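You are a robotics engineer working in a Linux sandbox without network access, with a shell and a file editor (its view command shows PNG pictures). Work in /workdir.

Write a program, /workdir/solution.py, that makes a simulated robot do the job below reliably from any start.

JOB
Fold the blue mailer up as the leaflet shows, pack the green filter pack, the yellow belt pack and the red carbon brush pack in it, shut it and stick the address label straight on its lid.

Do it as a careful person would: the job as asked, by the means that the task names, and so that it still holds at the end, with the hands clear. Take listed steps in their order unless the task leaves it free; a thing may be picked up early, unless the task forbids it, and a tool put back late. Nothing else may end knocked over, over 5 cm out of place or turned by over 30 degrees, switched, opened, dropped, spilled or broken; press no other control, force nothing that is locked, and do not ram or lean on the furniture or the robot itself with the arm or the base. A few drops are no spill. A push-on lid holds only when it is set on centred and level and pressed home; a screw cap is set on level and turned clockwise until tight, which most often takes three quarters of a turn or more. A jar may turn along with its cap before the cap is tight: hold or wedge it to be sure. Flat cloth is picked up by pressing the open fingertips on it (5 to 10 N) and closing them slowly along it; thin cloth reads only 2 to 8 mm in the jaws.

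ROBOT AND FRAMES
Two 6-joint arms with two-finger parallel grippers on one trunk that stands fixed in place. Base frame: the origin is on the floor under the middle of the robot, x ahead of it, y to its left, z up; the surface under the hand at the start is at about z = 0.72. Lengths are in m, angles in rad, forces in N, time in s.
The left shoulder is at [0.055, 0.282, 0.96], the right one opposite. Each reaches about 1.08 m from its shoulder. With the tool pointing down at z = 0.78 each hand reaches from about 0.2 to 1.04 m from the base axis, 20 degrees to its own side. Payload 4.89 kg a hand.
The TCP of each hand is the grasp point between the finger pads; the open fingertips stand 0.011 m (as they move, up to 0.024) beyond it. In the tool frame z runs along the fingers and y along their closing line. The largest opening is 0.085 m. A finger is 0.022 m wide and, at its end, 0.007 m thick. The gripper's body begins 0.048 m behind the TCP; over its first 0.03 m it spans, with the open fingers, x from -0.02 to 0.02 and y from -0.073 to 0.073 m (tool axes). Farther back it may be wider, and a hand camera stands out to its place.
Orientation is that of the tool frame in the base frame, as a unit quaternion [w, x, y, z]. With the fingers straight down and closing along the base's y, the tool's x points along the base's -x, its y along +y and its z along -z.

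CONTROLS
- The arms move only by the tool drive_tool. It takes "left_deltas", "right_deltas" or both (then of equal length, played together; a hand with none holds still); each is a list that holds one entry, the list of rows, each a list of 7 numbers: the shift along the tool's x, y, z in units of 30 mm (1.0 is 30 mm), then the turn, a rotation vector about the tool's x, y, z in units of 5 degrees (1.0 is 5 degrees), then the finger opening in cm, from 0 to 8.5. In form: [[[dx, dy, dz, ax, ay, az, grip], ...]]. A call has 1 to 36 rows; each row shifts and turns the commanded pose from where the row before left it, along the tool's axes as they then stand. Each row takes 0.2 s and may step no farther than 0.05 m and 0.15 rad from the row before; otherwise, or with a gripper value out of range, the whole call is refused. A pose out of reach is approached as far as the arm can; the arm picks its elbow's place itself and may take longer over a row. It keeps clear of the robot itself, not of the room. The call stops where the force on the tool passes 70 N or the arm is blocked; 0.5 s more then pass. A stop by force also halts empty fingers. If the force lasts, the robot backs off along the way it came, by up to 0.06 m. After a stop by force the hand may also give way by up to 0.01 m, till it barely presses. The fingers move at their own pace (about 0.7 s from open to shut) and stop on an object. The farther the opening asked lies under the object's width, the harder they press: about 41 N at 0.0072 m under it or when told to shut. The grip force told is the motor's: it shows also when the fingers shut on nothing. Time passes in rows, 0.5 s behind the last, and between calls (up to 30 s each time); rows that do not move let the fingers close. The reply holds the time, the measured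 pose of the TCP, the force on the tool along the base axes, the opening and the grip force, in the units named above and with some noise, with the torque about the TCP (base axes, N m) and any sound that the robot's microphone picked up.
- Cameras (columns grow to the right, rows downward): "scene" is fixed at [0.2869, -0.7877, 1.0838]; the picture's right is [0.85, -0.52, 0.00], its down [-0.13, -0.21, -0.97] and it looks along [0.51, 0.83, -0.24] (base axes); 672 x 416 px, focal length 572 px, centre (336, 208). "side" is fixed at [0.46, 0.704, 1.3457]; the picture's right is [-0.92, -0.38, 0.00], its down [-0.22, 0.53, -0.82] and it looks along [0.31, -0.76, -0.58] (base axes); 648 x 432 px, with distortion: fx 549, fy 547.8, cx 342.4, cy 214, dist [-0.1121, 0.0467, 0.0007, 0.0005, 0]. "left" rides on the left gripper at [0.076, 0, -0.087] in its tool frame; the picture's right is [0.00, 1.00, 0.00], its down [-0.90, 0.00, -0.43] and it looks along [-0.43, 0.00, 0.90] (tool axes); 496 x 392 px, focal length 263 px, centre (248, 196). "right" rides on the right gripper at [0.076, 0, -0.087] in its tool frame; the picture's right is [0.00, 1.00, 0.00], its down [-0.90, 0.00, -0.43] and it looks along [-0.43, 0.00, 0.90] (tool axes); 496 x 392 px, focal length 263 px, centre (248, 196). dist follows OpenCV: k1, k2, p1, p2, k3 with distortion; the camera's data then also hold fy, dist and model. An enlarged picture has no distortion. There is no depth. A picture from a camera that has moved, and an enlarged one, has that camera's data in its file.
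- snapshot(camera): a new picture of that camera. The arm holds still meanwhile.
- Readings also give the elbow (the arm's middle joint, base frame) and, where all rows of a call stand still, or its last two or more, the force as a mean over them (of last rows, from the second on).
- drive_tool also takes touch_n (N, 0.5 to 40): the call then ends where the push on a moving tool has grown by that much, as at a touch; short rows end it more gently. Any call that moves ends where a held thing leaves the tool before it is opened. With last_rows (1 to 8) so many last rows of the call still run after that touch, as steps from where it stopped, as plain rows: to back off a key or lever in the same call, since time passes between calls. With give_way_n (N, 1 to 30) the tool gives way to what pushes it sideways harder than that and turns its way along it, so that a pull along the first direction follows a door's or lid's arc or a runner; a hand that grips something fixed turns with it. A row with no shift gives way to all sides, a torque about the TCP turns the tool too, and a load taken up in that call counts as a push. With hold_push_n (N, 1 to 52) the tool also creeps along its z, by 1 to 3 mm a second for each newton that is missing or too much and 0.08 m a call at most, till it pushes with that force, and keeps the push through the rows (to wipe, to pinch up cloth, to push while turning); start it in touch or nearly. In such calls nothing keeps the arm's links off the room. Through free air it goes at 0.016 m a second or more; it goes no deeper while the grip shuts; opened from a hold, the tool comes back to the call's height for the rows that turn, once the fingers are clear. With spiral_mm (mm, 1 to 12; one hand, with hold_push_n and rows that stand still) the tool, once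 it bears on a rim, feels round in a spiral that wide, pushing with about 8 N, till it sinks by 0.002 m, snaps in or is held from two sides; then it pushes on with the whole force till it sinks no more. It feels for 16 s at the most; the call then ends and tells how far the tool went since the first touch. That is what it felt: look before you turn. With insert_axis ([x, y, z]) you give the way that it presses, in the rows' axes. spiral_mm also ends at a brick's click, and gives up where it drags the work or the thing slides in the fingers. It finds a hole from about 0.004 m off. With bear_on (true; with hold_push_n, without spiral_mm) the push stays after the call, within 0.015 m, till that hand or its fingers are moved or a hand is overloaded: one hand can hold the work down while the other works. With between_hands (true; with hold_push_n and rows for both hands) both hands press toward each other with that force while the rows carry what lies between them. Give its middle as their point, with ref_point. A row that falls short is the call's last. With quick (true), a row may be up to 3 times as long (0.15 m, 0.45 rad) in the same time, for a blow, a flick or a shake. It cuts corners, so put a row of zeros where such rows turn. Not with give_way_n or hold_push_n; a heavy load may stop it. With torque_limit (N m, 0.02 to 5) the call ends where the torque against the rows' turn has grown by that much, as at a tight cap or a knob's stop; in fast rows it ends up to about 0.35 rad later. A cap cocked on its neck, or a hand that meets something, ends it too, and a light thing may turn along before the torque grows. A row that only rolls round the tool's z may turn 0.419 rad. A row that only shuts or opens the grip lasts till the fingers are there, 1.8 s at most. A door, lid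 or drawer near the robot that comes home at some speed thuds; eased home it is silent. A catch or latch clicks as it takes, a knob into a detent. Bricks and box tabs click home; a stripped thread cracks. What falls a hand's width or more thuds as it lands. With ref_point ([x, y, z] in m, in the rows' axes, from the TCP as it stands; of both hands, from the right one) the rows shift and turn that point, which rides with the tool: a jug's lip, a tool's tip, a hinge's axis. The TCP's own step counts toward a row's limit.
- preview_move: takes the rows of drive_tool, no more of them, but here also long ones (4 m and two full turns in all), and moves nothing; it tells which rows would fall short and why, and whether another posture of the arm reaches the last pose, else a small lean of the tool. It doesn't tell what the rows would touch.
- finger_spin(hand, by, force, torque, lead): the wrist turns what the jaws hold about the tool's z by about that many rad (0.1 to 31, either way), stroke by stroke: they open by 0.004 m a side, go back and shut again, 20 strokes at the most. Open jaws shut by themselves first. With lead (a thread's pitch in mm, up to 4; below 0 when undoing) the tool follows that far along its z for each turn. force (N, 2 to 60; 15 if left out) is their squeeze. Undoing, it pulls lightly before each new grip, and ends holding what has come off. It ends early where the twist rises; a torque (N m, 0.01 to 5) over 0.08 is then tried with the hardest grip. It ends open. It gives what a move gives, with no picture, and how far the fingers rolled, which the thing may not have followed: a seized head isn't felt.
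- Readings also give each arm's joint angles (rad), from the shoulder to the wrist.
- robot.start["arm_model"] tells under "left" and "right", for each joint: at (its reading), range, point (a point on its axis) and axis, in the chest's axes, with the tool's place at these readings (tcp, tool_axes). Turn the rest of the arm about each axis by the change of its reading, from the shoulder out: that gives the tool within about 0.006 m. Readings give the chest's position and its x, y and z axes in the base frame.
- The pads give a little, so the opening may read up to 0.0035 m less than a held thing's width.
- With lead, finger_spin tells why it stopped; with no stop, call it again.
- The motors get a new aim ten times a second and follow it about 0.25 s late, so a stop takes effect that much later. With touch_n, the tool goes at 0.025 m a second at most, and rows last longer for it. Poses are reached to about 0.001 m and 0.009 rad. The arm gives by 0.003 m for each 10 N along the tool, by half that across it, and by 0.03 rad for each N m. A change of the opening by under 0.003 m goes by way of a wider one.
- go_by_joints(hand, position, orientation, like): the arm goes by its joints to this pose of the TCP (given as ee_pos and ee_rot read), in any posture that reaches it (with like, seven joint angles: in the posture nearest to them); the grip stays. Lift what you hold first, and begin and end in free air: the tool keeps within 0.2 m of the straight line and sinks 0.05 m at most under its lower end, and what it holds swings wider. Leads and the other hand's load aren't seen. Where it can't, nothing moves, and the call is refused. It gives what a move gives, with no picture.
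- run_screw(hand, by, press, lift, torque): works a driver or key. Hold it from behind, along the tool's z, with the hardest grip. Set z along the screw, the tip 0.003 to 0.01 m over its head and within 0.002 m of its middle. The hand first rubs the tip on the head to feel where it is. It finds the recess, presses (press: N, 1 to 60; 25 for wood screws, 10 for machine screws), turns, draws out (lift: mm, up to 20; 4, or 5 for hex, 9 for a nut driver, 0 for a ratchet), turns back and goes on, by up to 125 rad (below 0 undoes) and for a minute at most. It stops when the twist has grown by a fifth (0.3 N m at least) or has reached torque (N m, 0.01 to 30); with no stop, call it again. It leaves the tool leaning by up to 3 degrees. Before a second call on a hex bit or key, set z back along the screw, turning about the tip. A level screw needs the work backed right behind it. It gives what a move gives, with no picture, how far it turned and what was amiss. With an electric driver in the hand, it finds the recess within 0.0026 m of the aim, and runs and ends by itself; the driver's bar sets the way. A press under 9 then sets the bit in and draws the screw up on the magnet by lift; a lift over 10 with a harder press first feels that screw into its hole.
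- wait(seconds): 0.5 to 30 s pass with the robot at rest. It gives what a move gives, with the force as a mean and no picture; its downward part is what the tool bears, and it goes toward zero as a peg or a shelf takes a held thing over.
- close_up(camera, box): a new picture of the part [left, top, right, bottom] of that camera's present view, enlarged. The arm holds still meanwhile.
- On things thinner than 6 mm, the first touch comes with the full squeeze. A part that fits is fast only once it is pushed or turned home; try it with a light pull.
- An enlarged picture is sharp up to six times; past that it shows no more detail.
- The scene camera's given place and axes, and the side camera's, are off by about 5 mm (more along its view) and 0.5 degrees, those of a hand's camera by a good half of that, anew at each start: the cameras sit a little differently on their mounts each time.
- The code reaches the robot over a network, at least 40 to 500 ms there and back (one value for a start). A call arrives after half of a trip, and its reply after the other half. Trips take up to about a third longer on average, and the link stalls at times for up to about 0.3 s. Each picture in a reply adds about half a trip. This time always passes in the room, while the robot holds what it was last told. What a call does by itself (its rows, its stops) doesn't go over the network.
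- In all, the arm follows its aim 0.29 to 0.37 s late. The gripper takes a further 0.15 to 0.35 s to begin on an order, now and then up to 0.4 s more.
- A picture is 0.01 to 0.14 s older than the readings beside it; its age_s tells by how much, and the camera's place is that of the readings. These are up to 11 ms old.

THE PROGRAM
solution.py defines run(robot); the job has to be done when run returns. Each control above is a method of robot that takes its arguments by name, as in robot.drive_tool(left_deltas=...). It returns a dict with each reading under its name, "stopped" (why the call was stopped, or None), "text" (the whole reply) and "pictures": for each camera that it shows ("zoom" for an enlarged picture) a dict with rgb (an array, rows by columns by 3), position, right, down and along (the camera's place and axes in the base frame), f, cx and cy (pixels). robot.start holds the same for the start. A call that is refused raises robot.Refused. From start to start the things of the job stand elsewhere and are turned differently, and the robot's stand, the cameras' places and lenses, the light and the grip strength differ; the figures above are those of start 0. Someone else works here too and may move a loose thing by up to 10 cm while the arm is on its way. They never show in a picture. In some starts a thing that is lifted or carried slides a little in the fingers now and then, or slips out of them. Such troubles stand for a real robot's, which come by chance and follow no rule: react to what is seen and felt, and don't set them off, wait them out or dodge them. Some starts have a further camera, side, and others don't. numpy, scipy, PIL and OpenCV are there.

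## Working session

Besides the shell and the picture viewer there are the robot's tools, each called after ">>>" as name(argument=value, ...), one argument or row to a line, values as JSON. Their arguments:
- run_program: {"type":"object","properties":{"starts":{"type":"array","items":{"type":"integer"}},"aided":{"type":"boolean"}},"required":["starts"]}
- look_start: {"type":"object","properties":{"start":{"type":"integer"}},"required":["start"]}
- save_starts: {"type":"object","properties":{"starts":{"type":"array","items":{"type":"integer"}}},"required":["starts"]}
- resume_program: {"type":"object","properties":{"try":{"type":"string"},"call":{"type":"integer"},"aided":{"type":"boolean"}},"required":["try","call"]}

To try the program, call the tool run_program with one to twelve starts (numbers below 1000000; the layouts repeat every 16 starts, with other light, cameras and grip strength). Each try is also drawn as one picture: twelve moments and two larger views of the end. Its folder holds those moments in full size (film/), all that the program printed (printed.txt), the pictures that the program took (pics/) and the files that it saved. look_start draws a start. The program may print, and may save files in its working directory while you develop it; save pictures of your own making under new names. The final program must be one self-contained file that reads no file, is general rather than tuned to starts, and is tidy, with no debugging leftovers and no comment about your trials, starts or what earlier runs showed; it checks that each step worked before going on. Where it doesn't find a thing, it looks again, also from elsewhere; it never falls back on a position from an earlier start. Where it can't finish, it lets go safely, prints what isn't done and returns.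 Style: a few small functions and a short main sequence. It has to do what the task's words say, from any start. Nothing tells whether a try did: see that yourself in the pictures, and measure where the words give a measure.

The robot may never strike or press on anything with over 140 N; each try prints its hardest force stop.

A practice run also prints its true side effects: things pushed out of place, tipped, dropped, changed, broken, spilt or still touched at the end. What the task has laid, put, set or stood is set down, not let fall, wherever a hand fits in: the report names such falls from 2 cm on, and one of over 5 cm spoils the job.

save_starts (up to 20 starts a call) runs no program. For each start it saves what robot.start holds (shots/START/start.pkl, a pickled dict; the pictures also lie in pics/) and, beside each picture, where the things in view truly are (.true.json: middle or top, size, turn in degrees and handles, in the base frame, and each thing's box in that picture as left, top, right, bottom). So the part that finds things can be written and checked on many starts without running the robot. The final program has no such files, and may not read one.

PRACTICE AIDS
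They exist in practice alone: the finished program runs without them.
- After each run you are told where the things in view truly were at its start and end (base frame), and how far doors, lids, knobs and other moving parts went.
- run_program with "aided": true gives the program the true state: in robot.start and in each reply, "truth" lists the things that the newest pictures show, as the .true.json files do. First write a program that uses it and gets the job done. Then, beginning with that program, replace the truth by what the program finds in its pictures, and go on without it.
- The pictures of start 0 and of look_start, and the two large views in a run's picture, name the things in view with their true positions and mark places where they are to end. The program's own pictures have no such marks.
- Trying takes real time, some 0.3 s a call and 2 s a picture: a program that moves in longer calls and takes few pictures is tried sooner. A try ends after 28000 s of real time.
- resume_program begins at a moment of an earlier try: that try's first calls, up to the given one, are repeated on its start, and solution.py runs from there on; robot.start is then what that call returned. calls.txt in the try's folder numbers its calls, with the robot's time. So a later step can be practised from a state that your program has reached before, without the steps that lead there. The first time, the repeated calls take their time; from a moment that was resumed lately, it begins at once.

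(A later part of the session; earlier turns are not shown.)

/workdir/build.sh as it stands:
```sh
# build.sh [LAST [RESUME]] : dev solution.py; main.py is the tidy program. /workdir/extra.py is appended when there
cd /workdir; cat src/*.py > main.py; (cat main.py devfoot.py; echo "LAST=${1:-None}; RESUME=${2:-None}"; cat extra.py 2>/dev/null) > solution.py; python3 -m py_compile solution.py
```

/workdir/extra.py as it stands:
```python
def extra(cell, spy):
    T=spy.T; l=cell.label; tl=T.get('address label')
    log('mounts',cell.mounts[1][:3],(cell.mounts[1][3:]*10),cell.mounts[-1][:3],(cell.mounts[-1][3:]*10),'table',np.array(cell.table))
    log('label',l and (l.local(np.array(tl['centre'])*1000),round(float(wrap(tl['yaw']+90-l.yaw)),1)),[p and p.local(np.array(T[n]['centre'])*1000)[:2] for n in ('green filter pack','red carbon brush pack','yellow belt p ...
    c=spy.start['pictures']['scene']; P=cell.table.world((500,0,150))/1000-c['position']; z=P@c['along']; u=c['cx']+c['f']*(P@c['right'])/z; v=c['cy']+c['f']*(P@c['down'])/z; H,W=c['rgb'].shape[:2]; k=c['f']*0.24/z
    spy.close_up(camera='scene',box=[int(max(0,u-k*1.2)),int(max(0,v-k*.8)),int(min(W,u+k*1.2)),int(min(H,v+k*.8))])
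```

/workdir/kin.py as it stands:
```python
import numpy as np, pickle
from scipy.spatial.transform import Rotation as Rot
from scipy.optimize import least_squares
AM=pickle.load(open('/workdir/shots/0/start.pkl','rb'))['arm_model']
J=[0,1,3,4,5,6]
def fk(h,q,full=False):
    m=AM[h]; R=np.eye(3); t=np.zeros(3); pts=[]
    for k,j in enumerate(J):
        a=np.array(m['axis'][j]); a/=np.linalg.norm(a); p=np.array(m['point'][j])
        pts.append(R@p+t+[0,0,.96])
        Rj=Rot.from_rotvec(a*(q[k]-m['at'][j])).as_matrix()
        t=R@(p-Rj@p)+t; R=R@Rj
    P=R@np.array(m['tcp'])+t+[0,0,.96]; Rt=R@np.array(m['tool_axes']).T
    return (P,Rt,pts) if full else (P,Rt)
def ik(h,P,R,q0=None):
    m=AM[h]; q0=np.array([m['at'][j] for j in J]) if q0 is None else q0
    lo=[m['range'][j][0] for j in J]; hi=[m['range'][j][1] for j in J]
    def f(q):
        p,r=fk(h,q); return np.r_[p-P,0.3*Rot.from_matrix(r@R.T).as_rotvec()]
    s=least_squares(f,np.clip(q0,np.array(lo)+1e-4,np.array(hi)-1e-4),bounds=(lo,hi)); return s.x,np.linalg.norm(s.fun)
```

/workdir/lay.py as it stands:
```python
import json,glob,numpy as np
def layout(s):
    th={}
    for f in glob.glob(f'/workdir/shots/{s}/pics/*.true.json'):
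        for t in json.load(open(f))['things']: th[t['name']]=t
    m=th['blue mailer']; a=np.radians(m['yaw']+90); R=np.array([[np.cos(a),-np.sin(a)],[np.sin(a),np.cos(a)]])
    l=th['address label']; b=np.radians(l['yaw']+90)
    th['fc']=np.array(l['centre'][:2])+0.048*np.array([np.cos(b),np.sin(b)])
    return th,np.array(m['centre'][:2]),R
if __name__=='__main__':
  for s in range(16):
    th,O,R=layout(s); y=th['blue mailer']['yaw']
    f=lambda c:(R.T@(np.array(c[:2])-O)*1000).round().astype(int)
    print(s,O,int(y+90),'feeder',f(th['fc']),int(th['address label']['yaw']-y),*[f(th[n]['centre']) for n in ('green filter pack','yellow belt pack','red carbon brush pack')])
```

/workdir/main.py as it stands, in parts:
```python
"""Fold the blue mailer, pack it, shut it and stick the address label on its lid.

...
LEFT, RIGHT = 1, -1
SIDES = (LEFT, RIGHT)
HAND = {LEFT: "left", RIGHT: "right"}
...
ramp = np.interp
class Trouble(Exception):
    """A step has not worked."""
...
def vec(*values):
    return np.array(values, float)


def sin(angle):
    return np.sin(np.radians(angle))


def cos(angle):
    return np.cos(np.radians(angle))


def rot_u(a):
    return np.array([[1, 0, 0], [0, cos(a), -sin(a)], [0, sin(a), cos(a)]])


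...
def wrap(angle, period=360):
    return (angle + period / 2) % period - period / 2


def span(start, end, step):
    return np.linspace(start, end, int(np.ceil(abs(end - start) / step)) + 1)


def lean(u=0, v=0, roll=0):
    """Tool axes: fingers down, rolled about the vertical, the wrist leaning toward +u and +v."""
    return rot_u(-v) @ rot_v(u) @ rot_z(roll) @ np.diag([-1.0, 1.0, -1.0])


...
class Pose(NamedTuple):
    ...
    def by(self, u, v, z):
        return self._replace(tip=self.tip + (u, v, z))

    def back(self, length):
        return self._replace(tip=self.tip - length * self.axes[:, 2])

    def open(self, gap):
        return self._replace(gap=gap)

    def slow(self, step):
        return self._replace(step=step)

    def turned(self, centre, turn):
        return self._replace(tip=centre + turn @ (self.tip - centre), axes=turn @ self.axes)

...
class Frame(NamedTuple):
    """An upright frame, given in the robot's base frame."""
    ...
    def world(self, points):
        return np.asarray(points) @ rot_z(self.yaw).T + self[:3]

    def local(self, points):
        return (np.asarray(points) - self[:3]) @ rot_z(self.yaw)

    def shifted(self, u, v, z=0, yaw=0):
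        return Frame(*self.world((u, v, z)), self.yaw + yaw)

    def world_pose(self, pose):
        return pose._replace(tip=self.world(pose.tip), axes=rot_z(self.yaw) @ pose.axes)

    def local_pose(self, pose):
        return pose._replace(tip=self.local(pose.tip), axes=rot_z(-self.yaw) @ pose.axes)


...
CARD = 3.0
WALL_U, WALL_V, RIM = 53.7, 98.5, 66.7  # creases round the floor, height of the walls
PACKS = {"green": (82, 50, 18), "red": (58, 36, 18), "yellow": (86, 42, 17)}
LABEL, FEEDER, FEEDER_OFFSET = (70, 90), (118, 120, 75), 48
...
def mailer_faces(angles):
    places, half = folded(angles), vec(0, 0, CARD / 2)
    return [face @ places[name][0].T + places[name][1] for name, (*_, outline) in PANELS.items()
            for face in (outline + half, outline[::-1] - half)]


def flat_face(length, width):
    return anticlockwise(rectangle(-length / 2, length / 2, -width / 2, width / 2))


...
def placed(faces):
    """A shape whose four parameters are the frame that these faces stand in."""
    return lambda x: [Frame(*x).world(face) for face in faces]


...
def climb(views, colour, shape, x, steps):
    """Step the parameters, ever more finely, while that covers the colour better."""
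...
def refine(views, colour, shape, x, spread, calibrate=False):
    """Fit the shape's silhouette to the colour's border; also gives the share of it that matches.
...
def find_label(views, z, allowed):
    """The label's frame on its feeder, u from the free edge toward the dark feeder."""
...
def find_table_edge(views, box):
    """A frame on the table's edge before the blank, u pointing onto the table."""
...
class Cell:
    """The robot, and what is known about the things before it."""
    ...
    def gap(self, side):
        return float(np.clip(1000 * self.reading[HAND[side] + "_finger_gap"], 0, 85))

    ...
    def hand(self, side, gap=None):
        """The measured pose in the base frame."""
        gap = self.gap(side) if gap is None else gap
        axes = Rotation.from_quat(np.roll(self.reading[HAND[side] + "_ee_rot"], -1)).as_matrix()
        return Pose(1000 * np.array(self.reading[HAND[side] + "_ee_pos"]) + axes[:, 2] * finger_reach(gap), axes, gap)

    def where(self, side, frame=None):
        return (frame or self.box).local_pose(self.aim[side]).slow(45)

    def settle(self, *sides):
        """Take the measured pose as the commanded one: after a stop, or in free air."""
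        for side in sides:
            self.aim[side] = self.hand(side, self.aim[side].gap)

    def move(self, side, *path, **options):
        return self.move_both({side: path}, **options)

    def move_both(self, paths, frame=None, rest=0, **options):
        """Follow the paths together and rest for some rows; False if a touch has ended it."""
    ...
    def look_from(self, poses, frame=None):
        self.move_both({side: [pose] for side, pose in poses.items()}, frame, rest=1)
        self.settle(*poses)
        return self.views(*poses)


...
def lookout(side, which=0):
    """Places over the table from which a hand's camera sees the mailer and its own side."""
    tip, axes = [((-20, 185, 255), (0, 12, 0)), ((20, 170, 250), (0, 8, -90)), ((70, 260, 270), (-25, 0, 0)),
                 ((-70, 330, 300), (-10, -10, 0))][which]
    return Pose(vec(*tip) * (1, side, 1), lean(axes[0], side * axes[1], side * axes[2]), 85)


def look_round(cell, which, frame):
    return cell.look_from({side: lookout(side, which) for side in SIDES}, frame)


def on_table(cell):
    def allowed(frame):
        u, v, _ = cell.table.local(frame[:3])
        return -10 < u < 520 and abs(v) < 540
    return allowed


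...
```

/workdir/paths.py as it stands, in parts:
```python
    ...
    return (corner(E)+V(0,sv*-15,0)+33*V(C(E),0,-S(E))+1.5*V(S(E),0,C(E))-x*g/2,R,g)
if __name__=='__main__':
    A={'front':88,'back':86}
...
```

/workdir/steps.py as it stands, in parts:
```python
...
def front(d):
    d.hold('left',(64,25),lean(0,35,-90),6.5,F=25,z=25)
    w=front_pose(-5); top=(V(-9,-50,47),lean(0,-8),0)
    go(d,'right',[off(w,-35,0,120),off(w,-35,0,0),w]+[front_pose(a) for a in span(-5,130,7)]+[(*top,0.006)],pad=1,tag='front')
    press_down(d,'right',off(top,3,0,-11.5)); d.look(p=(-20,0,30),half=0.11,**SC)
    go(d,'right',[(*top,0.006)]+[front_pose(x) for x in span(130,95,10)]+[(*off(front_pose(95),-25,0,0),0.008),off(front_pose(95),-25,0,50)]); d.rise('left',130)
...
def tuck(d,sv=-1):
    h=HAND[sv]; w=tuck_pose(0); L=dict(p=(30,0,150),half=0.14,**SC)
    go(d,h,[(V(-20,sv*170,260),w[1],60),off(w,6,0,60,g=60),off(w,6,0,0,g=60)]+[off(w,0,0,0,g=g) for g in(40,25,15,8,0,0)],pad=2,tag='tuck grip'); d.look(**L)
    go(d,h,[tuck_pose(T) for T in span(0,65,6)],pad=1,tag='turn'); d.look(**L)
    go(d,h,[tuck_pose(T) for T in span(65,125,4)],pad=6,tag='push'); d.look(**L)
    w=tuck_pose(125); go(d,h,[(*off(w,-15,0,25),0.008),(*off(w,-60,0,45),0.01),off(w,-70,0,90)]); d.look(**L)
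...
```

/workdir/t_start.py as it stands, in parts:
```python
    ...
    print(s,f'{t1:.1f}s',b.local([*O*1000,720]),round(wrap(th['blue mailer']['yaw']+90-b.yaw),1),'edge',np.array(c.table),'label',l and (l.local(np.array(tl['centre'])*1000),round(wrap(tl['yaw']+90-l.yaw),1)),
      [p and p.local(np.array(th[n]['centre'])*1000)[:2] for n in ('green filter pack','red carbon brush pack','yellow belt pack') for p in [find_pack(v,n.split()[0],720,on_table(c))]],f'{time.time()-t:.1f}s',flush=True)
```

```bash
cd /workdir && cat > src/e_slide.py <<'E'


# ---------------------------------------------------------------- sliding the blank to the table's edge

EDGE_U = -87  # where the table's edge is to lie, so that a finger gets under the front wall
BLANK = [(-117, 221, 145), (-56, 56, 234), (221, 279, 83)]  # rectangles: u from, u to, half width
ELBOWROOM = [(-130, 130, 285)]


def clearance(frame, rectangles, points):
    u, v, _ = frame.local(points).T
    return min(np.max([u0 - u, u - u1, abs(v) - half], 0).min(initial=999) for u0, u1, half in rectangles)


def glide(start, end, step):
    """Frames on the way from one to the other; the blank's sides move by about a step between them."""
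    change = np.append(np.subtract(end[:3], start[:3]), wrap(end.yaw - start.yaw))
    length = np.hypot(*change[:2]) + 2.4 * abs(change[3])
    return [Frame(*(start + share * change)) for share in span(0, 1, step / max(length, step))[1:]]


def workplace(cell):
    """The place on the table's edge that is clearest of the feeder and the packs, and easy to reach."""
    feeder = cell.label.world([(u, v, 0) for u in span(-35, 107, 15) for v in span(-60, 60, 15)])
    packs = np.vstack([np.zeros((0, 3))] + [pack.world(flat_face(*PACKS[colour][:2]))
                                           for colour, pack in cell.packs.items() if pack])

    def cost(place):
        way = glide(cell.box, place, 20)
        lacks = (15 - min(clearance(frame, BLANK, feeder) for frame in way), 10 - clearance(place, ELBOWROOM, feeder),
                 10 - min(clearance(frame, BLANK, packs) for frame in way), 25 - clearance(place, BLANK, packs))
        return np.maximum(lacks, 0) @ (10, 10, 1, 1) + 0.1 * abs(place.y + 4 * place.yaw) + abs(place.yaw - cell.table.yaw)

    return min((cell.table.shifted(-EDGE_U, v, 0, turn) for v in span(-180, 180, 10) for turn in (-5, 0, 5)), key=cost)


def drag(cell, goal):
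    """Press a fingertip of each hand on the blank and carry it along."""
    tips = {side: Pose(vec(0, side * 135, CARD), lean(-8, side * 8)) for side in SIDES}
    cell.move_both({side: [tip.by(0, 0, 50), tip.by(0, 0, 4).slow(15)] for side, tip in tips.items()})
    cell.move_both({side: [tip.by(0, 0, 4)] for side, tip in tips.items()}, rest=5, hold_push_n=10)
    cell.settle(*SIDES)
    table = np.mean([cell.aim[side].tip[2] for side in SIDES]) - CARD - 1.5
    held = {side: cell.where(side) for side in SIDES}
    way = glide(cell.box, goal._replace(z=cell.box.z), 7)
    cell.move_both({side: [frame.world_pose(pose) for frame in way] for side, pose in held.items()},
                   Frame(0, 0, 0, 0), rest=1, hold_push_n=10)
    cell.settle(*SIDES)
    cell.box = goal._replace(z=table)
    cell.move_both({side: [cell.where(side).by(0, 0, 40)] for side in SIDES})


def slide_to_edge(cell):
    goal = workplace(cell)
    for _ in range(5):
        drag(cell, goal)
        measure(cell)
        u, v, _ = goal.local(cell.box[:3])
        if abs(u) < 6 and abs(v) < 15 and abs(wrap(cell.box.yaw - goal.yaw)) < 3:
            return
    raise Trouble("the blank did not slide to the table's edge")
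E
cat > src/f_fold.py <<'E'


# ---------------------------------------------------------------- folding the tray

FINGER_END = np.array([(x, side * y, -h) for x in (-11, 11) for side in SIDES for y, h in ((6.5, 0), (12, 7))])


def pushing(point, push, along, axes):
    """The shut fingers with their foremost corner behind this point of a panel's middle plane."""
    corners = FINGER_END @ axes.T
    touch = np.average(corners, 0, np.exp(corners @ push))
    return Pose(point - push * ((corners @ push).max() + CARD / 2) - along * (touch @ along), axes)


def hold_down(cell, side, u, v, axes, gap, hover=25):
    """Pin the card to the table with two open fingertips, at about 25 N."""
    touch = Pose(vec(u, v, CARD + 11 * abs(axes[2, 0]) + (gap / 2 + 6) * abs(axes[2, 1])), axes, gap)
    cell.move(side, touch.by(0, 0, hover), touch.by(0, 0, 6), touch.by(0, 0, -12).slow(3), rest=1)


def rise(cell, side, height):
    cell.move(side, cell.where(side).by(0, 0, height))


def overfold(cell, side, pose):
    """Press a wall down until the fingertips are really at the pose, and let the crease set."""
    extra = 4
    for _ in range(4):
        cell.move(side, pose.by(0, 0, -extra).slow(3), rest=2)
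        short = cell.box.local(cell.hand(side).tip)[2] - pose.tip[2]
        if short < 0.8:
            break
        extra += min(1.3 * short, 6)
    cell.move(side, pose.by(0, 0, -extra), rest=7)


def wall_grip(side):
    return Pose(vec(-WALL_U, side * 50, 33), lean(0, side * 15, -side * 90))


def grip_wall(cell, side):
    """Hold the mailer by its front wall."""
    grip = wall_grip(side)
    cell.move(side, grip.by(0, side * 15, 60).open(45), *map(grip.open, (45, 20, 20, 10, 0, 0)), rest=3)
    if not 0.8 < cell.gap(side) < 6:
        raise Trouble("the front wall is not in the fingers")


def release_wall(cell, side):
    grip = wall_grip(side).open(35)
    cell.move(side, *[grip] * 4, grip.by(0, side * 18, 70))


def tilt(cell, side, about_v, start, end, step):
    """Roll the mailer, held by its front wall, about a line on the table."""
    poses = [wall_grip(side).turned(vec(0, about_v, 0), rot_u(-side * angle)) for angle in span(start, end, step)]
    cell.move(side, *poses, rest=2 * (end > 0))


def under_front(angle):
    axes = lean(ramp(angle, [45, 100], [-45, 0]), -8)
    push, along = vec(sin(angle), 0, cos(angle)), vec(-cos(angle), 0, sin(angle))
    hinge = vec(-WALL_U, -50, CARD / 2) - push * CARD / 2 + 11 * axes[:, 0]
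    if angle < 45:
        return Pose(hinge + 63 * along + 18 * axes[:, 2], axes)
    return Pose(hinge + 45 / sin(max(angle, 90)) * along, axes)


def fold_front(cell):
    """Lift the overhanging front wall from below and fold it far over, so that it springs back upright."""
    hold_down(cell, LEFT, 64, 25, lean(0, 35, -90), 65)
    below, above = under_front(-5), Pose(vec(-9, -50, 47), lean(0, -8), 0, 6)
    cell.move(RIGHT, below.by(-35, 0, 120), below.by(-35, 0, 0), *map(under_front, span(-5, 130, 7)), above, rest=1)
    overfold(cell, RIGHT, above.by(3, 0, -11.5))
    upright = under_front(95)
    cell.move(RIGHT, above, *map(under_front, span(130, 95, 10)), upright.by(-25, 0, 0).slow(8), upright.by(-25, 0, 50))
    rise(cell, LEFT, 130)
    measure(cell, {"front": 88})


def under_lid(angle, radius=181, v=71):
    axes = lean(ramp(angle, [10, 70], [-5, 10]), ramp(angle, [100, 130], [50, 45]))
    push, along = vec(-sin(angle), 0, cos(angle)), vec(cos(angle), 0, sin(angle))
    pose = pushing(vec(WALL_U, v, CARD / 2) + radius * along, push, along, axes)
    return pose.by(*-push * ramp(angle, [0, 90], [16, 0]))


def fold_back(cell):
    """Tilt the blank to get a finger under the tuck, swing it up and fold the back wall far over."""
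    under = under_lid(16, v=64)
    cell.move(LEFT, Pose(vec(100, 150, 130), under.axes), under.by(0, 70, 90))
    grip_wall(cell, RIGHT)
    tilt(cell, RIGHT, -165, 0, 17, 3)
    cell.move(LEFT, under.by(0, 50, 0), under.slow(12), rest=1)
    tilt(cell, RIGHT, -165, 17, 0, 3)
    release_wall(cell, RIGHT)
    hold_down(cell, RIGHT, -8, -20, lean(-13), 80, hover=85)
    cell.move(LEFT, *[under_lid(angle, v=ramp(angle, [16, 50], [64, 71])) for angle in span(16, 98, 6)], rest=4)
    cell.move(LEFT, *map(under_lid, span(98, 36, 10)))
    rise(cell, RIGHT, 100)
    hold_down(cell, RIGHT, 0, -215, lean(0, 0, 90), 65, hover=100)
    over = [*map(under_lid, span(70, 132, 6)), *[under_lid(133, r, ramp(r, [76, 165], [30, 71])) for r in span(181, 76, 18)]]
    cell.move(LEFT, *map(under_lid, span(36, 70, 8)), *over, rest=1)
    overfold(cell, LEFT, under_lid(152, 60, 30))
    cell.move(LEFT, *over[::-1], over[0].by(0, 60, 20), over[0].by(-100, 130, 20))
    rise(cell, RIGHT, 110)
    measure(cell, {"back": 80})


def behind_ear(wall, side, angle):
    """The wall is +1 for the back and -1 for the front."""
    along, push = vec(-wall * sin(angle), side * cos(angle), 0), vec(-wall * cos(angle), -side * sin(angle), 0)
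    if wall > 0:
        stages = [-15, 5, 25, 45, 105, 125, 145, 162]
        axes = lean(ramp(angle, stages, [10, -3, -13, -20, -20, -25, -30, -33]),
                    side * ramp(angle, stages, [54, 50, 50, 45, 45, 35, 26, 24]))
        radius, height = ramp(angle, [-15, 25], [36, 39]), 19
    else:
        axes, radius, height = lean(ramp(angle, [0, 90], [-10, 0]), side * 8), 32, 36
    pose = pushing(vec(wall * WALL_U, side * 95.7, 0) + radius * along, push, along, axes)
    return pose.by(0, 0, height - pose.tip[2])


def fold_ears(cell, side):
    def sweep(wall, start, end, step):
        return [behind_ear(wall, side, angle) for angle in span(start, end, step)]

    grip_wall(cell, -side)
    inward, outward = sweep(1, -28, 170, 9), sweep(1, 170, 70, 14)
    cell.move(side, inward[0].by(0, side * 60, 50), inward[0].by(0, side * 30, 5), *inward, rest=8)
    cell.move(side, *outward, outward[-1].by(-25, side * 40, 60))
    inward, outward = sweep(-1, -35, 170, 10), sweep(-1, 170, 75, 14)
    cell.move(side, inward[0].by(0, 0, 50), *inward, rest=8)
    cell.move(side, *outward, outward[-1].by(0, 0, 60))
    release_wall(cell, -side)
    measure(cell, {HAND[side] + " front ear": 85, HAND[side] + " back ear": 85})


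def right_back_wall(cell, side):
    """Push the lid forward from behind, so that the back wall stays upright."""
    def at(u, v, z, step=45):
        return Pose(vec(u, side * v, z), lean(0, side * 10), 0, step)

    cell.move(side, at(0, 190, 240), at(150, 170, 260), at(150, 60, 260), at(150, 60, 200), at(48, 60, 208, 12),
              at(48, 60, 208), at(85, 60, 208, 12), at(85, 60, 260), at(0, 190, 260))


def under_side(side, angle):
    axes = lean(ramp(angle, [20, 75], [-45, -8]), side * ramp(angle, [15, 50, 100], [0, 15, 5]))
    radius, behind = ramp(angle, [15, 40, 65, 100], [112, 120, 118, 110]), ramp(angle, [20, 100], [10, 8])
    return Pose(vec(ramp(angle, [50, 95], [-39, -8]), side * (WALL_V + radius * cos(angle) + behind * sin(angle)),
                    CARD / 2 + radius * sin(angle) - behind * cos(angle)), axes)


def over_side(side, angle):
    """The inner finger turns the inner wall down while the outer finger comes to lie outside."""
    axes, gap = lean(-8, side * ramp(angle, [110, 150], [5, 0])), ramp(angle, [110, 165], [0, 50])
    touch = vec(-6, side * (93 + 47 * cos(angle) + 2 * sin(angle)), 65.2 + 47 * sin(angle) - 2 * cos(angle))
    return Pose(touch + side * axes[:, 1] * (gap / 2 + 6.5), axes, gap)


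def astride(side, gap, height=32):
    return Pose(vec(-6, side * (101.5 - gap / 2), height), lean(-8), gap)


def fold_side(cell, side):
    """Raise the side flap, roll it over the ears, pinch it flat and press its tabs home."""
    grip_wall(cell, -side)
    if cell.angles["back"] < 87:
        right_back_wall(cell, side)
    under = under_side(side, 12)
    cell.move(side, under.by(-55, 0, 80))
    tilt(cell, -side, -side * WALL_V, 0, 9.5, 2)
    cell.move(side, under.by(-45, 0, 0), under.slow(10), rest=1)
    tilt(cell, -side, -side * WALL_V, 9.5, 0, 2)
    cell.move(side, *[under_side(side, angle) for angle in span(12, 100, 5)],
              *[over_side(side, angle) for angle in span(110, 180, 5)], rest=2)
    pinch = [astride(side, gap, min(32, 11 + gap)) for gap in (45, 40, 35, 30, 25, 21, 18, 15, 12, 9, 7) for _ in range(2)]
    cell.move(side, astride(side, 50).slow(7), *pinch, rest=2)
    cell.move(side, astride(side, 9, 18).open(0), rest=4)
    top = Pose(vec(-6, side * 93.5, 74), lean(-8))
    cell.move(side, *[astride(side, gap, 18) for gap in (14, 14, 14, 20, 25)], astride(side, 25, 80), *[top.by(0, 0, 6)] * 3)
    cell.move(side, top, top.by(0, 0, -18).slow(3), rest=2)
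    cell.move(side, top, top.by(-10, side * 40, 60))
    release_wall(cell, -side)
    measure(cell, {HAND[side] + part: 90 for part in (" outer", " top", " inner")})
E
cat > src/g_pack.py <<'E'


# ---------------------------------------------------------------- packing

SHOULDER, ARM_REACH, WRIST = vec(60, 420, 960), 905, 266  # of the left arm; the wrist lies behind the fingertips


def outside_box(cell):
    def allowed(frame):
        u, v, _ = cell.box.local(frame[:3])
        return on_table(cell)(frame) and (abs(u) > WALL_U or abs(v) > WALL_V)
    return allowed


def facing(point):
    """A frame at the point with u pointing away from the left shoulder."""
    return Frame(*point[:3], np.degrees(np.arctan2(*(point[:2] - SHOULDER[:2])[::-1])))


def in_reach(pose):
    return np.linalg.norm(pose.back(WRIST).tip - SHOULDER) < ARM_REACH


def travel(cell, frame, pose):
    """Take the left hand to a pose, round the upright lid."""
    start, end = cell.where(LEFT), cell.box.local_pose(frame.world_pose(pose))
    way = [spot._replace(tip=vec(spot.tip[0], max(spot.tip[1], 260), max(spot.tip[2], 110))) for spot in (start, end)]
    cell.move(LEFT, *way * (max(start.tip[0], end.tip[0]) > 0 and min(start.tip[1], end.tip[1]) < 260), end, rest=1)
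    cell.settle(LEFT)


def locate_pack(cell, colour):
    """Look for a pack from above its last known place, and then from all round."""
    for which in (None, 2, 0, 3, 1):
        if which is None and cell.packs[colour]:
            travel(cell, facing(cell.packs[colour]), Pose(vec(-50, 0, 150), lean(-25), 85))
            views = cell.views(LEFT)
        else:
            travel(cell, cell.box, lookout(LEFT))
            views = look_round(cell, which or 0, cell.box)
        cell.packs[colour] = find_pack(views, colour, cell.box.z, outside_box(cell))
        if cell.packs[colour]:
            return cell.packs[colour]
    raise Trouble(f"the {colour} pack was not found")


def rake(cell, pack):
    """Draw a pack that is out of reach nearer, with a fingertip on its top."""
    top, frame = Pose(vec(0, 0, 25), lean(-35)), facing(pack)
    travel(cell, frame, top.by(0, 0, 40))
    cell.move(LEFT, top.by(0, 0, -8).slow(3), frame=frame, touch_n=3)
    top = cell.where(LEFT, frame).by(0, 0, -1.5)
    cell.move(LEFT, top, top.by(-110, 0, 0).slow(8), top.by(-110, 0, 60), frame=frame)
    return frame.shifted(-110, 0)


def pick_pack(cell, colour):
    width = PACKS[colour][1]
    grip = Pose(vec(0, 0, 9.5), lean(-10), width + 20)
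    for _ in range(6):
        pack = locate_pack(cell, colour)
        pack = pack._replace(yaw=facing(pack).yaw + wrap(pack.yaw - facing(pack).yaw, 180))
        if not in_reach(pack.world_pose(grip)):
            cell.packs[colour] = rake(cell, pack)
            continue
        travel(cell, pack, grip.by(0, 0, 90))
        cell.move(LEFT, grip.by(0, 0, 35), frame=pack, rest=2)
        seen = find_pack(cell.views(LEFT), colour, cell.box.z, outside_box(cell))
        if seen and np.hypot(*pack.local(seen[:3])[:2]) < 8:
            pack = seen._replace(yaw=pack.yaw + wrap(seen.yaw - pack.yaw, 180))
            if cell.move(LEFT, grip.by(0, 0, 18), grip.slow(6), frame=pack, touch_n=6):
                cell.move(LEFT, grip.open(width - 9), frame=pack, rest=4)
                if abs(cell.gap(LEFT) - width) < 5:
                    cell.move(LEFT, grip.by(0, 0, 95).open(width - 9), frame=pack)
                    return
                cell.move(LEFT, grip, frame=pack, rest=3)
        rise(cell, LEFT, 70)
    raise Trouble(f"the {colour} pack could not be picked up")


def place_pack(cell, colour, v, side):
    """Set the pack down at v and shove it toward a side wall."""
    width = PACKS[colour][1]
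    down = Pose(vec(4, v, 12.5), lean(-10), width - 9)
    travel(cell, cell.box, down.by(-9, 0, 95))
    cell.move(LEFT, down.by(0, 0, 12), rest=1)
    cell.move(LEFT, down.by(0, 0, -4).slow(3), touch_n=4)
    free = cell.where(LEFT).open(width + 5)
    cell.move(LEFT, *[free] * 4, free.by(0, 0, 30))
    if side:
        start, end = (Pose(vec(4, at, 8), lean(-10)) for at in (v - side * (width / 2 + 17), side * (67 - width)))
        cell.move(LEFT, *[start.by(0, 0, 28)] * 3, start, end.slow(8), end, end.by(0, -side * 8, 0), start.by(0, 0, 30))
    cell.move(LEFT, Pose(vec(-15, 0, 120), lean(-10), 80))


def pack_all(cell):
    order = sorted(PACKS, key=lambda colour: cell.packs[colour].x if cell.packs[colour] else np.inf)
    middle = (PACKS[order[0]][1] - PACKS[order[1]][1]) / 2
    for colour, v, side in zip(order, (-20, 22, middle), (RIGHT, LEFT, 0)):
        pick_pack(cell, colour)
        place_pack(cell, colour, v, side)
        cell.views(LEFT)
    measure(cell)
E
cat > src/h_shut.py <<'E'


# ---------------------------------------------------------------- shutting the lid

def brace(cell, side):
    """Hold the mailer down by the top of a side wall, clear of the lid."""
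    top = Pose(vec(-4, side * 104, 64), lean(0, side * 26, -side * 90), 62)
    cell.move(side, top.by(0, side * 70, 60), top.by(0, side * 8, 15), *[top.by(0, 0, 6)] * 2, top.by(0, 0, -12).slow(3), rest=1)


def release_brace(cell, side):
    cell.move(side, cell.where(side).by(0, side * 30, 80))


def behind_wing(side, angle):
    along, push = vec(-sin(angle), side * cos(angle), 0), vec(-cos(angle), -side * sin(angle), 0)
    axes = lean(ramp(angle, [-15, 30, 150], [10, -10, -28]), side * ramp(angle, [90, 150], [50, 30]))
    hinge = vec(ramp(angle, [-20, 0, 30, 70, 130], [66, 58, 48, 55, 69]), side * 87.5, 0)
    pose = pushing(hinge + 42 * along, push, along, axes)
    return pose.by(0, 0, 117 - pose.tip[2])


def fold_wing(cell, side):
    other_folded = cell.angles.get(HAND[-side] + " wing", 0) > 45
    (brace if other_folded else grip_wall)(cell, -side)
    inward, outward = ([behind_wing(side, angle) for angle in sweep] for sweep in (span(-22, 150, 9), span(150, 65, 14)))
    cell.move(side, inward[0].by(-60, side * 90, 30), inward[0].by(0, side * 50, 15), *inward, rest=8)
    cell.move(side, *outward, outward[-1].by(-40, side * 50, 40))
    (release_brace if other_folded else release_wall)(cell, -side)
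    measure(cell, {HAND[side] + " wing": 90})


def lid_edge(rise):
    """The middle of the crease between lid and tuck when the lid stands this far above level."""
    return vec(WALL_U - 104 * cos(rise), 0, 65.3 + 104 * sin(rise))


def on_tuck(angle):
    """Pinching the tuck and turning it; beyond 65 degrees the upper fingertip pushes on alone."""
    turn, gap = min(angle, 65), ramp(angle, [65, 85], [0, 40])
    tip = lid_edge(94) + ramp(angle, [65, 100], [28, 36]) * vec(-sin(angle), 0, cos(angle))
    return Pose(tip - gap / 2 * vec(cos(turn), 0, sin(turn)) + (0, -30, 0), lean(-turn, 0, 90), gap)


def fold_tuck(cell):
    brace(cell, LEFT)
    grip, end = on_tuck(0), on_tuck(125)
    cell.move(RIGHT, Pose(vec(-20, -170, 260), grip.axes, 60), grip.by(6, 0, 60).open(60), grip.by(6, 0, 0).open(60),
              *map(grip.open, (40, 25, 15, 8, 0, 0)), rest=2)
    cell.move(RIGHT, *map(on_tuck, span(0, 65, 6)), rest=1)
    cell.move(RIGHT, *map(on_tuck, span(65, 125, 4)), rest=6)
    cell.move(RIGHT, end.by(-15, 0, 25).slow(8), end.by(-60, 0, 45).slow(10), end.by(-70, 0, 90))
    release_brace(cell, LEFT)
    measure(cell, {"tuck": 70})


def on_lid(rise):
    return lid_edge(rise) + 33 * vec(cos(rise), 0, -sin(rise)) + CARD / 2 * vec(sin(rise), 0, cos(rise)) + (0, 15, 0)


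def astride_lid(rise, tuck):
    """One fingertip on the lid and one on the tuck."""
    droop = tuck - rise
    low = lid_edge(rise) - 36 * vec(cos(droop), 0, sin(droop)) + CARD / 2 * vec(-sin(droop), 0, cos(droop)) + (0, 15, 0)
    line = on_lid(rise) - low
    return Pose(low + line / 2, lean(-np.degrees(np.arctan2(line[2], line[0])), 0, 90), np.linalg.norm(line))


def lowering_lid(rise):
    turn, gap = ramp(rise, [17, 26], [10, 34]), ramp(rise, [17, 26], [48, 40])
    return Pose(on_lid(rise) - gap / 2 * vec(cos(turn), 0, sin(turn)), lean(-turn, 0, 90), gap)


def shut_lid(cell):
    """Bring the lid down with the tuck curled in behind the front wall, and press it shut."""
    brace(cell, LEFT)
    draw = [Pose(lid_edge(rise) + (-32, 15, -12), lean(10, 0, 90), 85) for rise in span(98, 68, 5)]
    curl = [astride_lid(ramp(t, [0, 0.4, 0.8, 1], [60, 45, 35, 26]), ramp(t, [0, 0.8, 1], [50, 118, 116])) for t in span(0, 1, 0.045)]
    cell.move(RIGHT, draw[0].by(0, 0, 90), *draw, curl[0], rest=1)
    cell.move(RIGHT, *curl, rest=1)
    cell.move(RIGHT, *map(lowering_lid, span(26, 8, 1.5)), rest=2)
    top = Pose(vec(-32, 0, RIM), lean(0, 0, 90))
    cell.move(RIGHT, lowering_lid(8).by(0, 0, 25), *[top.by(0, 0, 40)] * 4, top.by(0, 0, 22), top.by(0, 0, -6).slow(3), rest=6)
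    cell.move(RIGHT, top.by(0, 0, 15).slow(4), top.by(0, -60, 100))
    release_brace(cell, LEFT)
    measure(cell, {"lid": 90, "tuck": 90})
E
cat > src/i_label.py <<'E'


# ---------------------------------------------------------------- the label

LABEL_V = -18  # the leaflet shows it this far from the middle of the lid


def on_corner(depth=10, gap=0):
    """In the label's frame: the fingers on its free right corner, which they bend up by 40 degrees."""
    return Pose(vec(-11.7 - depth * cos(40), -36, 0.5 + depth * sin(40)), lean(-50, 0, 90), gap)


def locate_label(cell):
    """Look for the label from above its last known place, and then from all round."""
    for which in (None, 2, 0, 3, 1):
        if which is None and cell.label:
            views = cell.look_from({RIGHT: Pose(vec(-60, 0, 110), lean(-30), 85)}, cell.label._replace(yaw=0))
        else:
            views = look_round(cell, which or 0, cell.box)
        cell.label = find_label(views, cell.box.z + FEEDER[2], on_table(cell))
        if cell.label:
            return cell.label
    raise Trouble("the label was not found")


def peel_label(cell):
    """Pinch the label's corner and roll it off its backing."""
    label = locate_label(cell)
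    cell.move(RIGHT, on_corner(60, 36).by(0, 0, 40), on_corner(45, 36), frame=label, rest=1)
    cell.settle(RIGHT)
    cell.views(RIGHT)
    cell.move(RIGHT, on_corner(10, 36).slow(10), *[on_corner(10, gap) for gap in (36, 30, 24, 18, 12, 6, 0)], frame=label, rest=3)
    rolled = [on_corner().turned(vec(0, -22.5, 0), rot_u(-angle)) for angle in span(0, 30, 5)]
    cell.move(RIGHT, *rolled, *[rolled[-1].by(0, 0, z) for z in (3, 6, 10, 16, 25, 45, 70)], on_corner().by(0, 0, 100), frame=label, rest=2)
    cell.views(RIGHT)


def stick_label(cell):
    place = cell.box.shifted(0, LABEL_V, RIM + 0.5)
    corner, middle = on_corner(), Pose(vec(5, 5, 0), lean(0, 25, -90))
    cell.move(RIGHT, corner.by(0, 0, 100), frame=place, rest=2)
    cell.settle(RIGHT)
    cell.views(*SIDES)
    cell.move(RIGHT, corner.by(0, 0, 55), corner.by(0, 0, 1).slow(4), frame=place, rest=2)
    cell.move(LEFT, middle.by(0, 60, 80), middle.by(0, 0, 15), middle.by(0, 0, 6), middle.by(0, 0, -2).slow(3), frame=place, rest=3)
    free = corner.by(0, 0, 1).open(12)
    cell.move(RIGHT, *map(free.open, (3, 6, 9, 12, 12, 12, 12, 12)), free.back(25).slow(3), free.by(-40, -40, 120), frame=place)
    cell.move(LEFT, middle.by(0, 0, 15), middle.by(0, 60, 80), frame=place)
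    cell.move(RIGHT, lookout(RIGHT))
    for v in (33.7, 11.2, -11.2, -33.7):
        spots = [Pose(vec(u, v, 0), lean()) for u in (23.3, 0, -23.3)]
        cell.move(LEFT, *[pose for spot in spots for pose in (spot.by(0, 0, 8), spot.by(0, 0, -4).slow(4), spot.by(0, 0, -4), spot.by(0, 0, 8))], frame=place)
    rise(cell, LEFT, 60)
    measure(cell)
E
cat > src/z_main.py <<'E'


# ---------------------------------------------------------------- the job

JOB = [("find the things", survey),
       ("slide the blank to the table's edge", slide_to_edge),
       ("fold the front wall", fold_front),
       ("fold the back wall", fold_back),
       ("fold the left ears", lambda cell: fold_ears(cell, LEFT)),
       ("fold the right ears", lambda cell: fold_ears(cell, RIGHT)),
       ("lock the right wall", lambda cell: fold_side(cell, RIGHT)),
       ("lock the left wall", lambda cell: fold_side(cell, LEFT)),
       ("put the packs in", pack_all),
       ("fold the left wing", lambda cell: fold_wing(cell, LEFT)),
       ("fold the right wing", lambda cell: fold_wing(cell, RIGHT)),
       ("fold the tuck", fold_tuck),
       ("shut the lid", shut_lid),
       ("peel the label", peel_label),
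       ("stick the label on", stick_label)]


def run(robot):
    cell = Cell(robot)
    for name, step in JOB:
        step(cell)
E
cat >> src/d_survey.py <<'E'


def measure(cell, expected=None):
    """Bring the hands up and fit the mailer's place and the angles of its creases to what they see."""
    views = look_round(cell, 0, cell.box)
    cell.angles.update(expected or {})
    names = list(cell.angles)

    def shape(x):
        return placed(mailer_faces(dict(zip(names, x[4:]))))(x[:4])

    _, x = climb(views, "blue", shape, (*cell.box, *cell.angles.values()), (2, 2, 0, 1, *[0] * len(names)))
    x, match = refine(views, "blue", shape, x, (10, 10, 0.1, 5, *[6] * len(names)))
    cell.box, cell.angles = Frame(*x[:4]), dict(zip(names, x[4:]))
    return match
E
sed -i 's/((-20, 185, 255), (0, 12, 0))/((-40, 185, 255), (0, 12, 0))/' src/d_survey.py
cat > dry.py <<'E'
"""offline: planner + reach/joint check with the true layouts"""
import sys, pickle, numpy as np
exec(open('/workdir/main.py').read())
import kin, lay
np.set_printoptions(precision=0, suppress=True, linewidth=200)
import json, glob
def truth(s):
    th,O,R=lay.layout(s); F=lambda n,dz,dy=0:Frame(*(np.array(th[n]['centre'][:2])*1000),dz,wrap(th[n]['yaw']+dy))
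    return F('blue mailer',720,90),F('address label',795,90),{n.split()[0]:F(n,720) for n in ('green filter pack','red carbon brush pack','yellow belt pack')}
class Fake:
    Refused=Exception
    def __init__(s,n):
        s.start=pickle.load(open(f'/workdir/shots/{n}/start.pkl','rb')); s.st=dict(s.start); s.st['text']=''; s.rows=0; s.issues={}
        s.q={h:np.array(s.st[h+'_joint angles'])[kin.J] for h in ('left','right')}; s.step=''; s.near={}
    def drive_tool(s,**k):
        for h in ('left','right'):
            if h+'_deltas' not in k: continue
            p=np.array(s.st[h+'_ee_pos']); R=Rotation.from_quat(np.roll(s.st[h+'_ee_rot'],-1)).as_matrix(); rows=k[h+'_deltas'][0]
            for i,r in enumerate(rows):
                assert np.linalg.norm(r[:3])*30<=50 and np.linalg.norm(r[3:6])*5<=8.59 and 0<=r[6]<=8.5,r
                p=p+R@np.array(r[:3])*.03; R=R@Rotation.from_rotvec(np.radians(np.array(r[3:6])*5)).as_matrix()
                if i%3==2 or i==len(rows)-1:
                    q,e=kin.ik(h,p,R,s.q[h]); m=kin.AM[h]['range']; s.q[h]=q
                    mar=[min(q[a]-m[j][0],m[j][1]-q[a]) for a,j in enumerate(kin.J)]
                    if e>0.002: s.issues[s.step,h[0],f'j{np.argmin(mar)}']=max(round(e*1000),s.issues.get((s.step,h[0],f'j{np.argmin(mar)}'),0))
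                    elif abs(np.sin(q[4]))<0.25: s.issues[s.step,h[0],'sing']=min(round(abs(np.degrees(np.arcsin(np.sin(q[4]))))),s.issues.get((s.step,h[0],'sing'),99))
            s.st[h+'_ee_pos']=p; s.st[h+'_ee_rot']=np.roll(Rotation.from_matrix(R).as_quat(),1); g=r[6]*10
            s.st[h+'_finger_gap']=(g+9 if g in(41,27,33) else max(g,2))/1000
        s.rows+=len(rows)+3; s.st['stopped']=None; return dict(s.st)
def go(n,full=True):
    global measure,find_pack,find_label,rake
    f=Fake(n); c=Cell(f); c.box,c.label,c.packs=truth(n); packs=dict(c.packs); label=c.label
    tabs=pickle.load(open('/workdir/tables.pkl','rb')); c.table=Frame(*tabs[n]); Cell.views=lambda s,*a,**k:[]
    def measure(cell,e=None): look_round(cell,0,cell.box); cell.angles.update(e or {}); cell.box=cell.box._replace(z=720)
    find_pack=lambda v,col,z,a:c.packs[col] or packs[col]; find_label=lambda *a:label
    g=workplace(c); way=glide(c.box,g,10)
    feeder=c.label.world([(u,v,0) for u in span(-35,107,15) for v in span(-60,60,15)]); P=np.vstack([p.world(flat_face(*PACKS[k][:2])) for k,p in c.packs.items()])
    o=f'{n} goal {np.array(g)[[0,1,3]]} shift {c.table.local(g[:3])[:2]-c.table.local(c.box[:3])[:2]} turn {g.yaw-c.box.yaw:.0f} clear {np.array([min(clearance(x,BLANK,feeder) for x in way),clearance(g,ELBOWROOM,feeder),min(clearance(x,BLANK,P) for x in way),clearance(g,BLANK,P)])}'
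    if full:
        for w in (0,1,2): f.step=0; look_round(c,w,c.box._replace(yaw=c.table.yaw))
        for i,(name,step) in list(enumerate(JOB))[1:]: f.step=i; step(c)
        o+=f' t={f.rows*.2:.0f} raked {[k for k in packs if np.hypot(*np.subtract(packs[k][:2],c.packs[k][:2]))>5]} '+' '.join(f'{a}{b}-{d}:{v}' for (a,b,d),v in f.issues.items())
    return o
if __name__=='__main__':
    from multiprocessing import Pool
    print(*Pool(4).map(go,[int(a) for a in sys.argv[1:]] or range(16)),sep='\n')
E
cat t_start.py; nproc; grep -h "table" runs/055*/log.txt | sed 's/.*table//' | grep '\['; ls -d runs/055*
```

```text
import pickle,time,sys
from main import *
from lay import layout
np.set_printoptions(precision=1,suppress=True,linewidth=200)
class R: pass
for s in map(int,sys.argv[1:]):
    r=R(); r.start=pickle.load(open(f'shots/{s}/start.pkl','rb')); c=Cell(r); t=time.time()
    v=c.views(*SIDES,pictures=r.start['pictures']); b=find_blank(v); th,O,_=layout(s); t1=time.time()-t
    if not b: print(s,'none'); continue
    c.table=find_table_edge(v,b)
    l=find_label(v,795,on_table(c)); tl=th['address label']
    print(s,f'{t1:.1f}s',b.local([*O*1000,720]),round(wrap(th['blue mailer']['yaw']+90-b.yaw),1),'edge',np.array(c.table),'label',l and (l.local(np.array(tl['centre'])*1000),round(wrap(tl['yaw']+90-l.yaw),1)),
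      [p and p.local(np.array(th[n]['centre'])*1000)[:2] for n in ('green filter pack','red carbon brush pack','yellow belt pack') for p in [find_pack(v,n.split()[0],720,on_table(c))]],f'{time.time()-t:.1f}s',flush=True)
2
 [609.  -14.9 718.5   0.2]
 [ 559.5 -192.9  718.9   44.4]
 [ 479.1 -256.   717.5   44.8]
 [560.1  98.8 718.2   0.1]
 [607.9  57.3 719.6   0.1]
 [658.6  54.9 719.2   0.2]
runs/055_start1
runs/055_start11
runs/055_start12
runs/055_start14
runs/055_start2
runs/055_start8
```

```bash
cd /workdir && ./build.sh 2; cat > /tmp/tb.py <<'E'
import sys; sys.path.insert(0,'/workdir')
from dry import *
T={}
class R: pass
for s in range(16):
    r=R(); r.start=pickle.load(open(f'shots/{s}/start.pkl','rb')); c=Cell(r); v=c.views(*SIDES,pictures=r.start['pictures']); b=truth(s)[0]
    try: T[s]=tuple(find_table_edge(v,b))
    except Trouble: T[s]=None
    print(s,np.array(T[s]))
pickle.dump(T,open('tables.pkl','wb'))
E
python3 /tmp/tb.py
```

```text
0 [560. -41. 720.   0.]
1 [609. -12. 720.  -0.]
2 [605.  58. 720.   0.]
3 [563.  26. 720.  -0.]
4 [554. -75. 720.   0.]
5 [ 559. -103.  720.    0.]
6 [559.  45. 720.   0.]
7 [511.  61. 720.  -0.]
8 [655.  54. 720.   0.]
9 [613. -53. 720.   0.]
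10 [607.  19. 720.   0.]
11 [ 562. -192.  720.   45.]
12 [ 480. -255.  720.   44.]
13 [603.  -0. 720.  -1.]
14 [554.  98. 720.   0.]
15 [613. -56. 720.   0.]
```

```bash
cd /workdir && time python3 dry.py 2>&1 | tail -30
```

```text
multiprocessing.pool.RemoteTraceback: 
"""
Traceback (most recent call last):
  File "/workdir/dry.py", line 41, in go
    for i,(name,step) in list(enumerate(JOB))[1:]: f.step=i; step(c)
                                                             ~~~~^^^
  File "<string>", line 906, in pack_all
  File "<string>", line 867, in pick_pack
  File "<string>", line 842, in locate_pack
  File "<string>", line 834, in travel
TypeError: can't multiply sequence by non-int of type 'numpy.bool'
"""

The above exception was the direct cause of the following exception:

Traceback (most recent call last):
  File "/workdir/dry.py", line 46, in <module>
    print(*Pool(4).map(go,[int(a) for a in sys.argv[1:]] or range(16)),sep='\n')
           ~~~~~~~~~~~^^^^^^^^^^^^^^^^^^^^^^^^^^^^^^^^^^^^^^^^^^^^^^^^
TypeError: can't multiply sequence by non-int of type 'numpy.bool'
real	0m23.512s
user	0m46.203s
sys	0m0.134s
```

```bash
cd /workdir && python3 - <<'E'
p='src/g_pack.py'; s=open(p).read()
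s=s.replace('''    way = [spot._replace(tip=vec(spot.tip[0], max(spot.tip[1], 260), max(spot.tip[2], 110))) for spot in (start, end)]
    cell.move(LEFT, *way * (max(start.tip[0], end.tip[0]) > 0 and min(start.tip[1], end.tip[1]) < 260), end, rest=1)
''','''    (u0, v0, z0), (u1, v1, z1) = start.tip, end.tip
    round_lid = max(u0, u1) > 0 and min(u0, u1) < 200 and min(v0, v1) < 260
    way = [spot.by(0, max(260 - spot.tip[1], 0), max(z0, z1) - spot.tip[2]) for spot in (start, end)] if round_lid else []
    cell.move(LEFT, *way, end, rest=1)
''')
open(p,'w').write(s)
E
./build.sh 2; sed -i 's/Pool(4)/Pool(2)/' dry.py; time python3 dry.py 2>&1 | tail -30
```

```text
0 goal [647.  -1.  -5.] shift [-29.  40.] turn -3 clear [45. 10. 11. 11.] t=477 raked [] 
1 goal [696. -33.   4.] shift [-45. -20.] turn -16 clear [17. 28.  8. 29.] t=479 raked [] 
2 goal [692.  68.   0.] shift [-53.  10.] turn 37 clear [44. 19.  2.  8.] t=498 raked ['red'] 12r-j2:19
3 goal [650.   6.  -0.] shift [-61. -20.] turn 24 clear [27. 93. 15. 51.] t=492 raked ['yellow'] 
4 goal [641. -55.   0.] shift [-43.  20.] turn -6 clear [115. 111.  21.  31.] t=488 raked ['red'] 
5 goal [645. -43.   0.] shift [-71.  60.] turn 0 clear [ 3. 10.  9. 16.] t=494 raked ['red'] 
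6 goal [646.  -4.  -4.] shift [-105.  -50.] turn 34 clear [ 9. 42.  6. 24.] t=481 raked [] 
7 goal [599. 120.  -0.] shift [-97.  60.] turn -10 clear [ 5. 10. 15. 15.] t=480 raked [] 
8 goal [743.  -5.   0.] shift [-21. -60.] turn 6 clear [ 40.  89.  74. 108.] t=488 raked ['yellow'] 12r-j2:25
9 goal [700. -63.   0.] shift [-27. -10.] turn 9 clear [78. 31. 18. 31.] t=492 raked ['red'] 
10 goal [694. -10.   0.] shift [-25. -30.] turn 20 clear [ 79. 126.  25.  25.] t=480 raked [] 
11 goal [ 616. -124.   45.] shift [-35.  10.] turn 32 clear [50. 16. 25. 28.] t=491 raked [] 5r-j2:28 10r-j2:20
12 goal [ 564. -215.   44.] shift [-47. -30.] turn 12 clear [20. 22. 20. 20.] t=490 raked [] 
13 goal [689. -32.  -1.] shift [-67. -30.] turn 10 clear [44. 40. -1. 31.] t=480 raked [] 
14 goal [641. 148.  -5.] shift [-91.  50.] turn -21 clear [ 6. 11. 14. 14.] t=484 raked [] 12r-j2:16
15 goal [700. -86.  -5.] shift [-13. -30.] turn -16 clear [41. 15.  9. 25.] t=498 raked ['red', 'yellow'] 3l-j2:3 7l-j2:8
real	0m39.841s
user	1m18.826s
sys	0m0.122s
```

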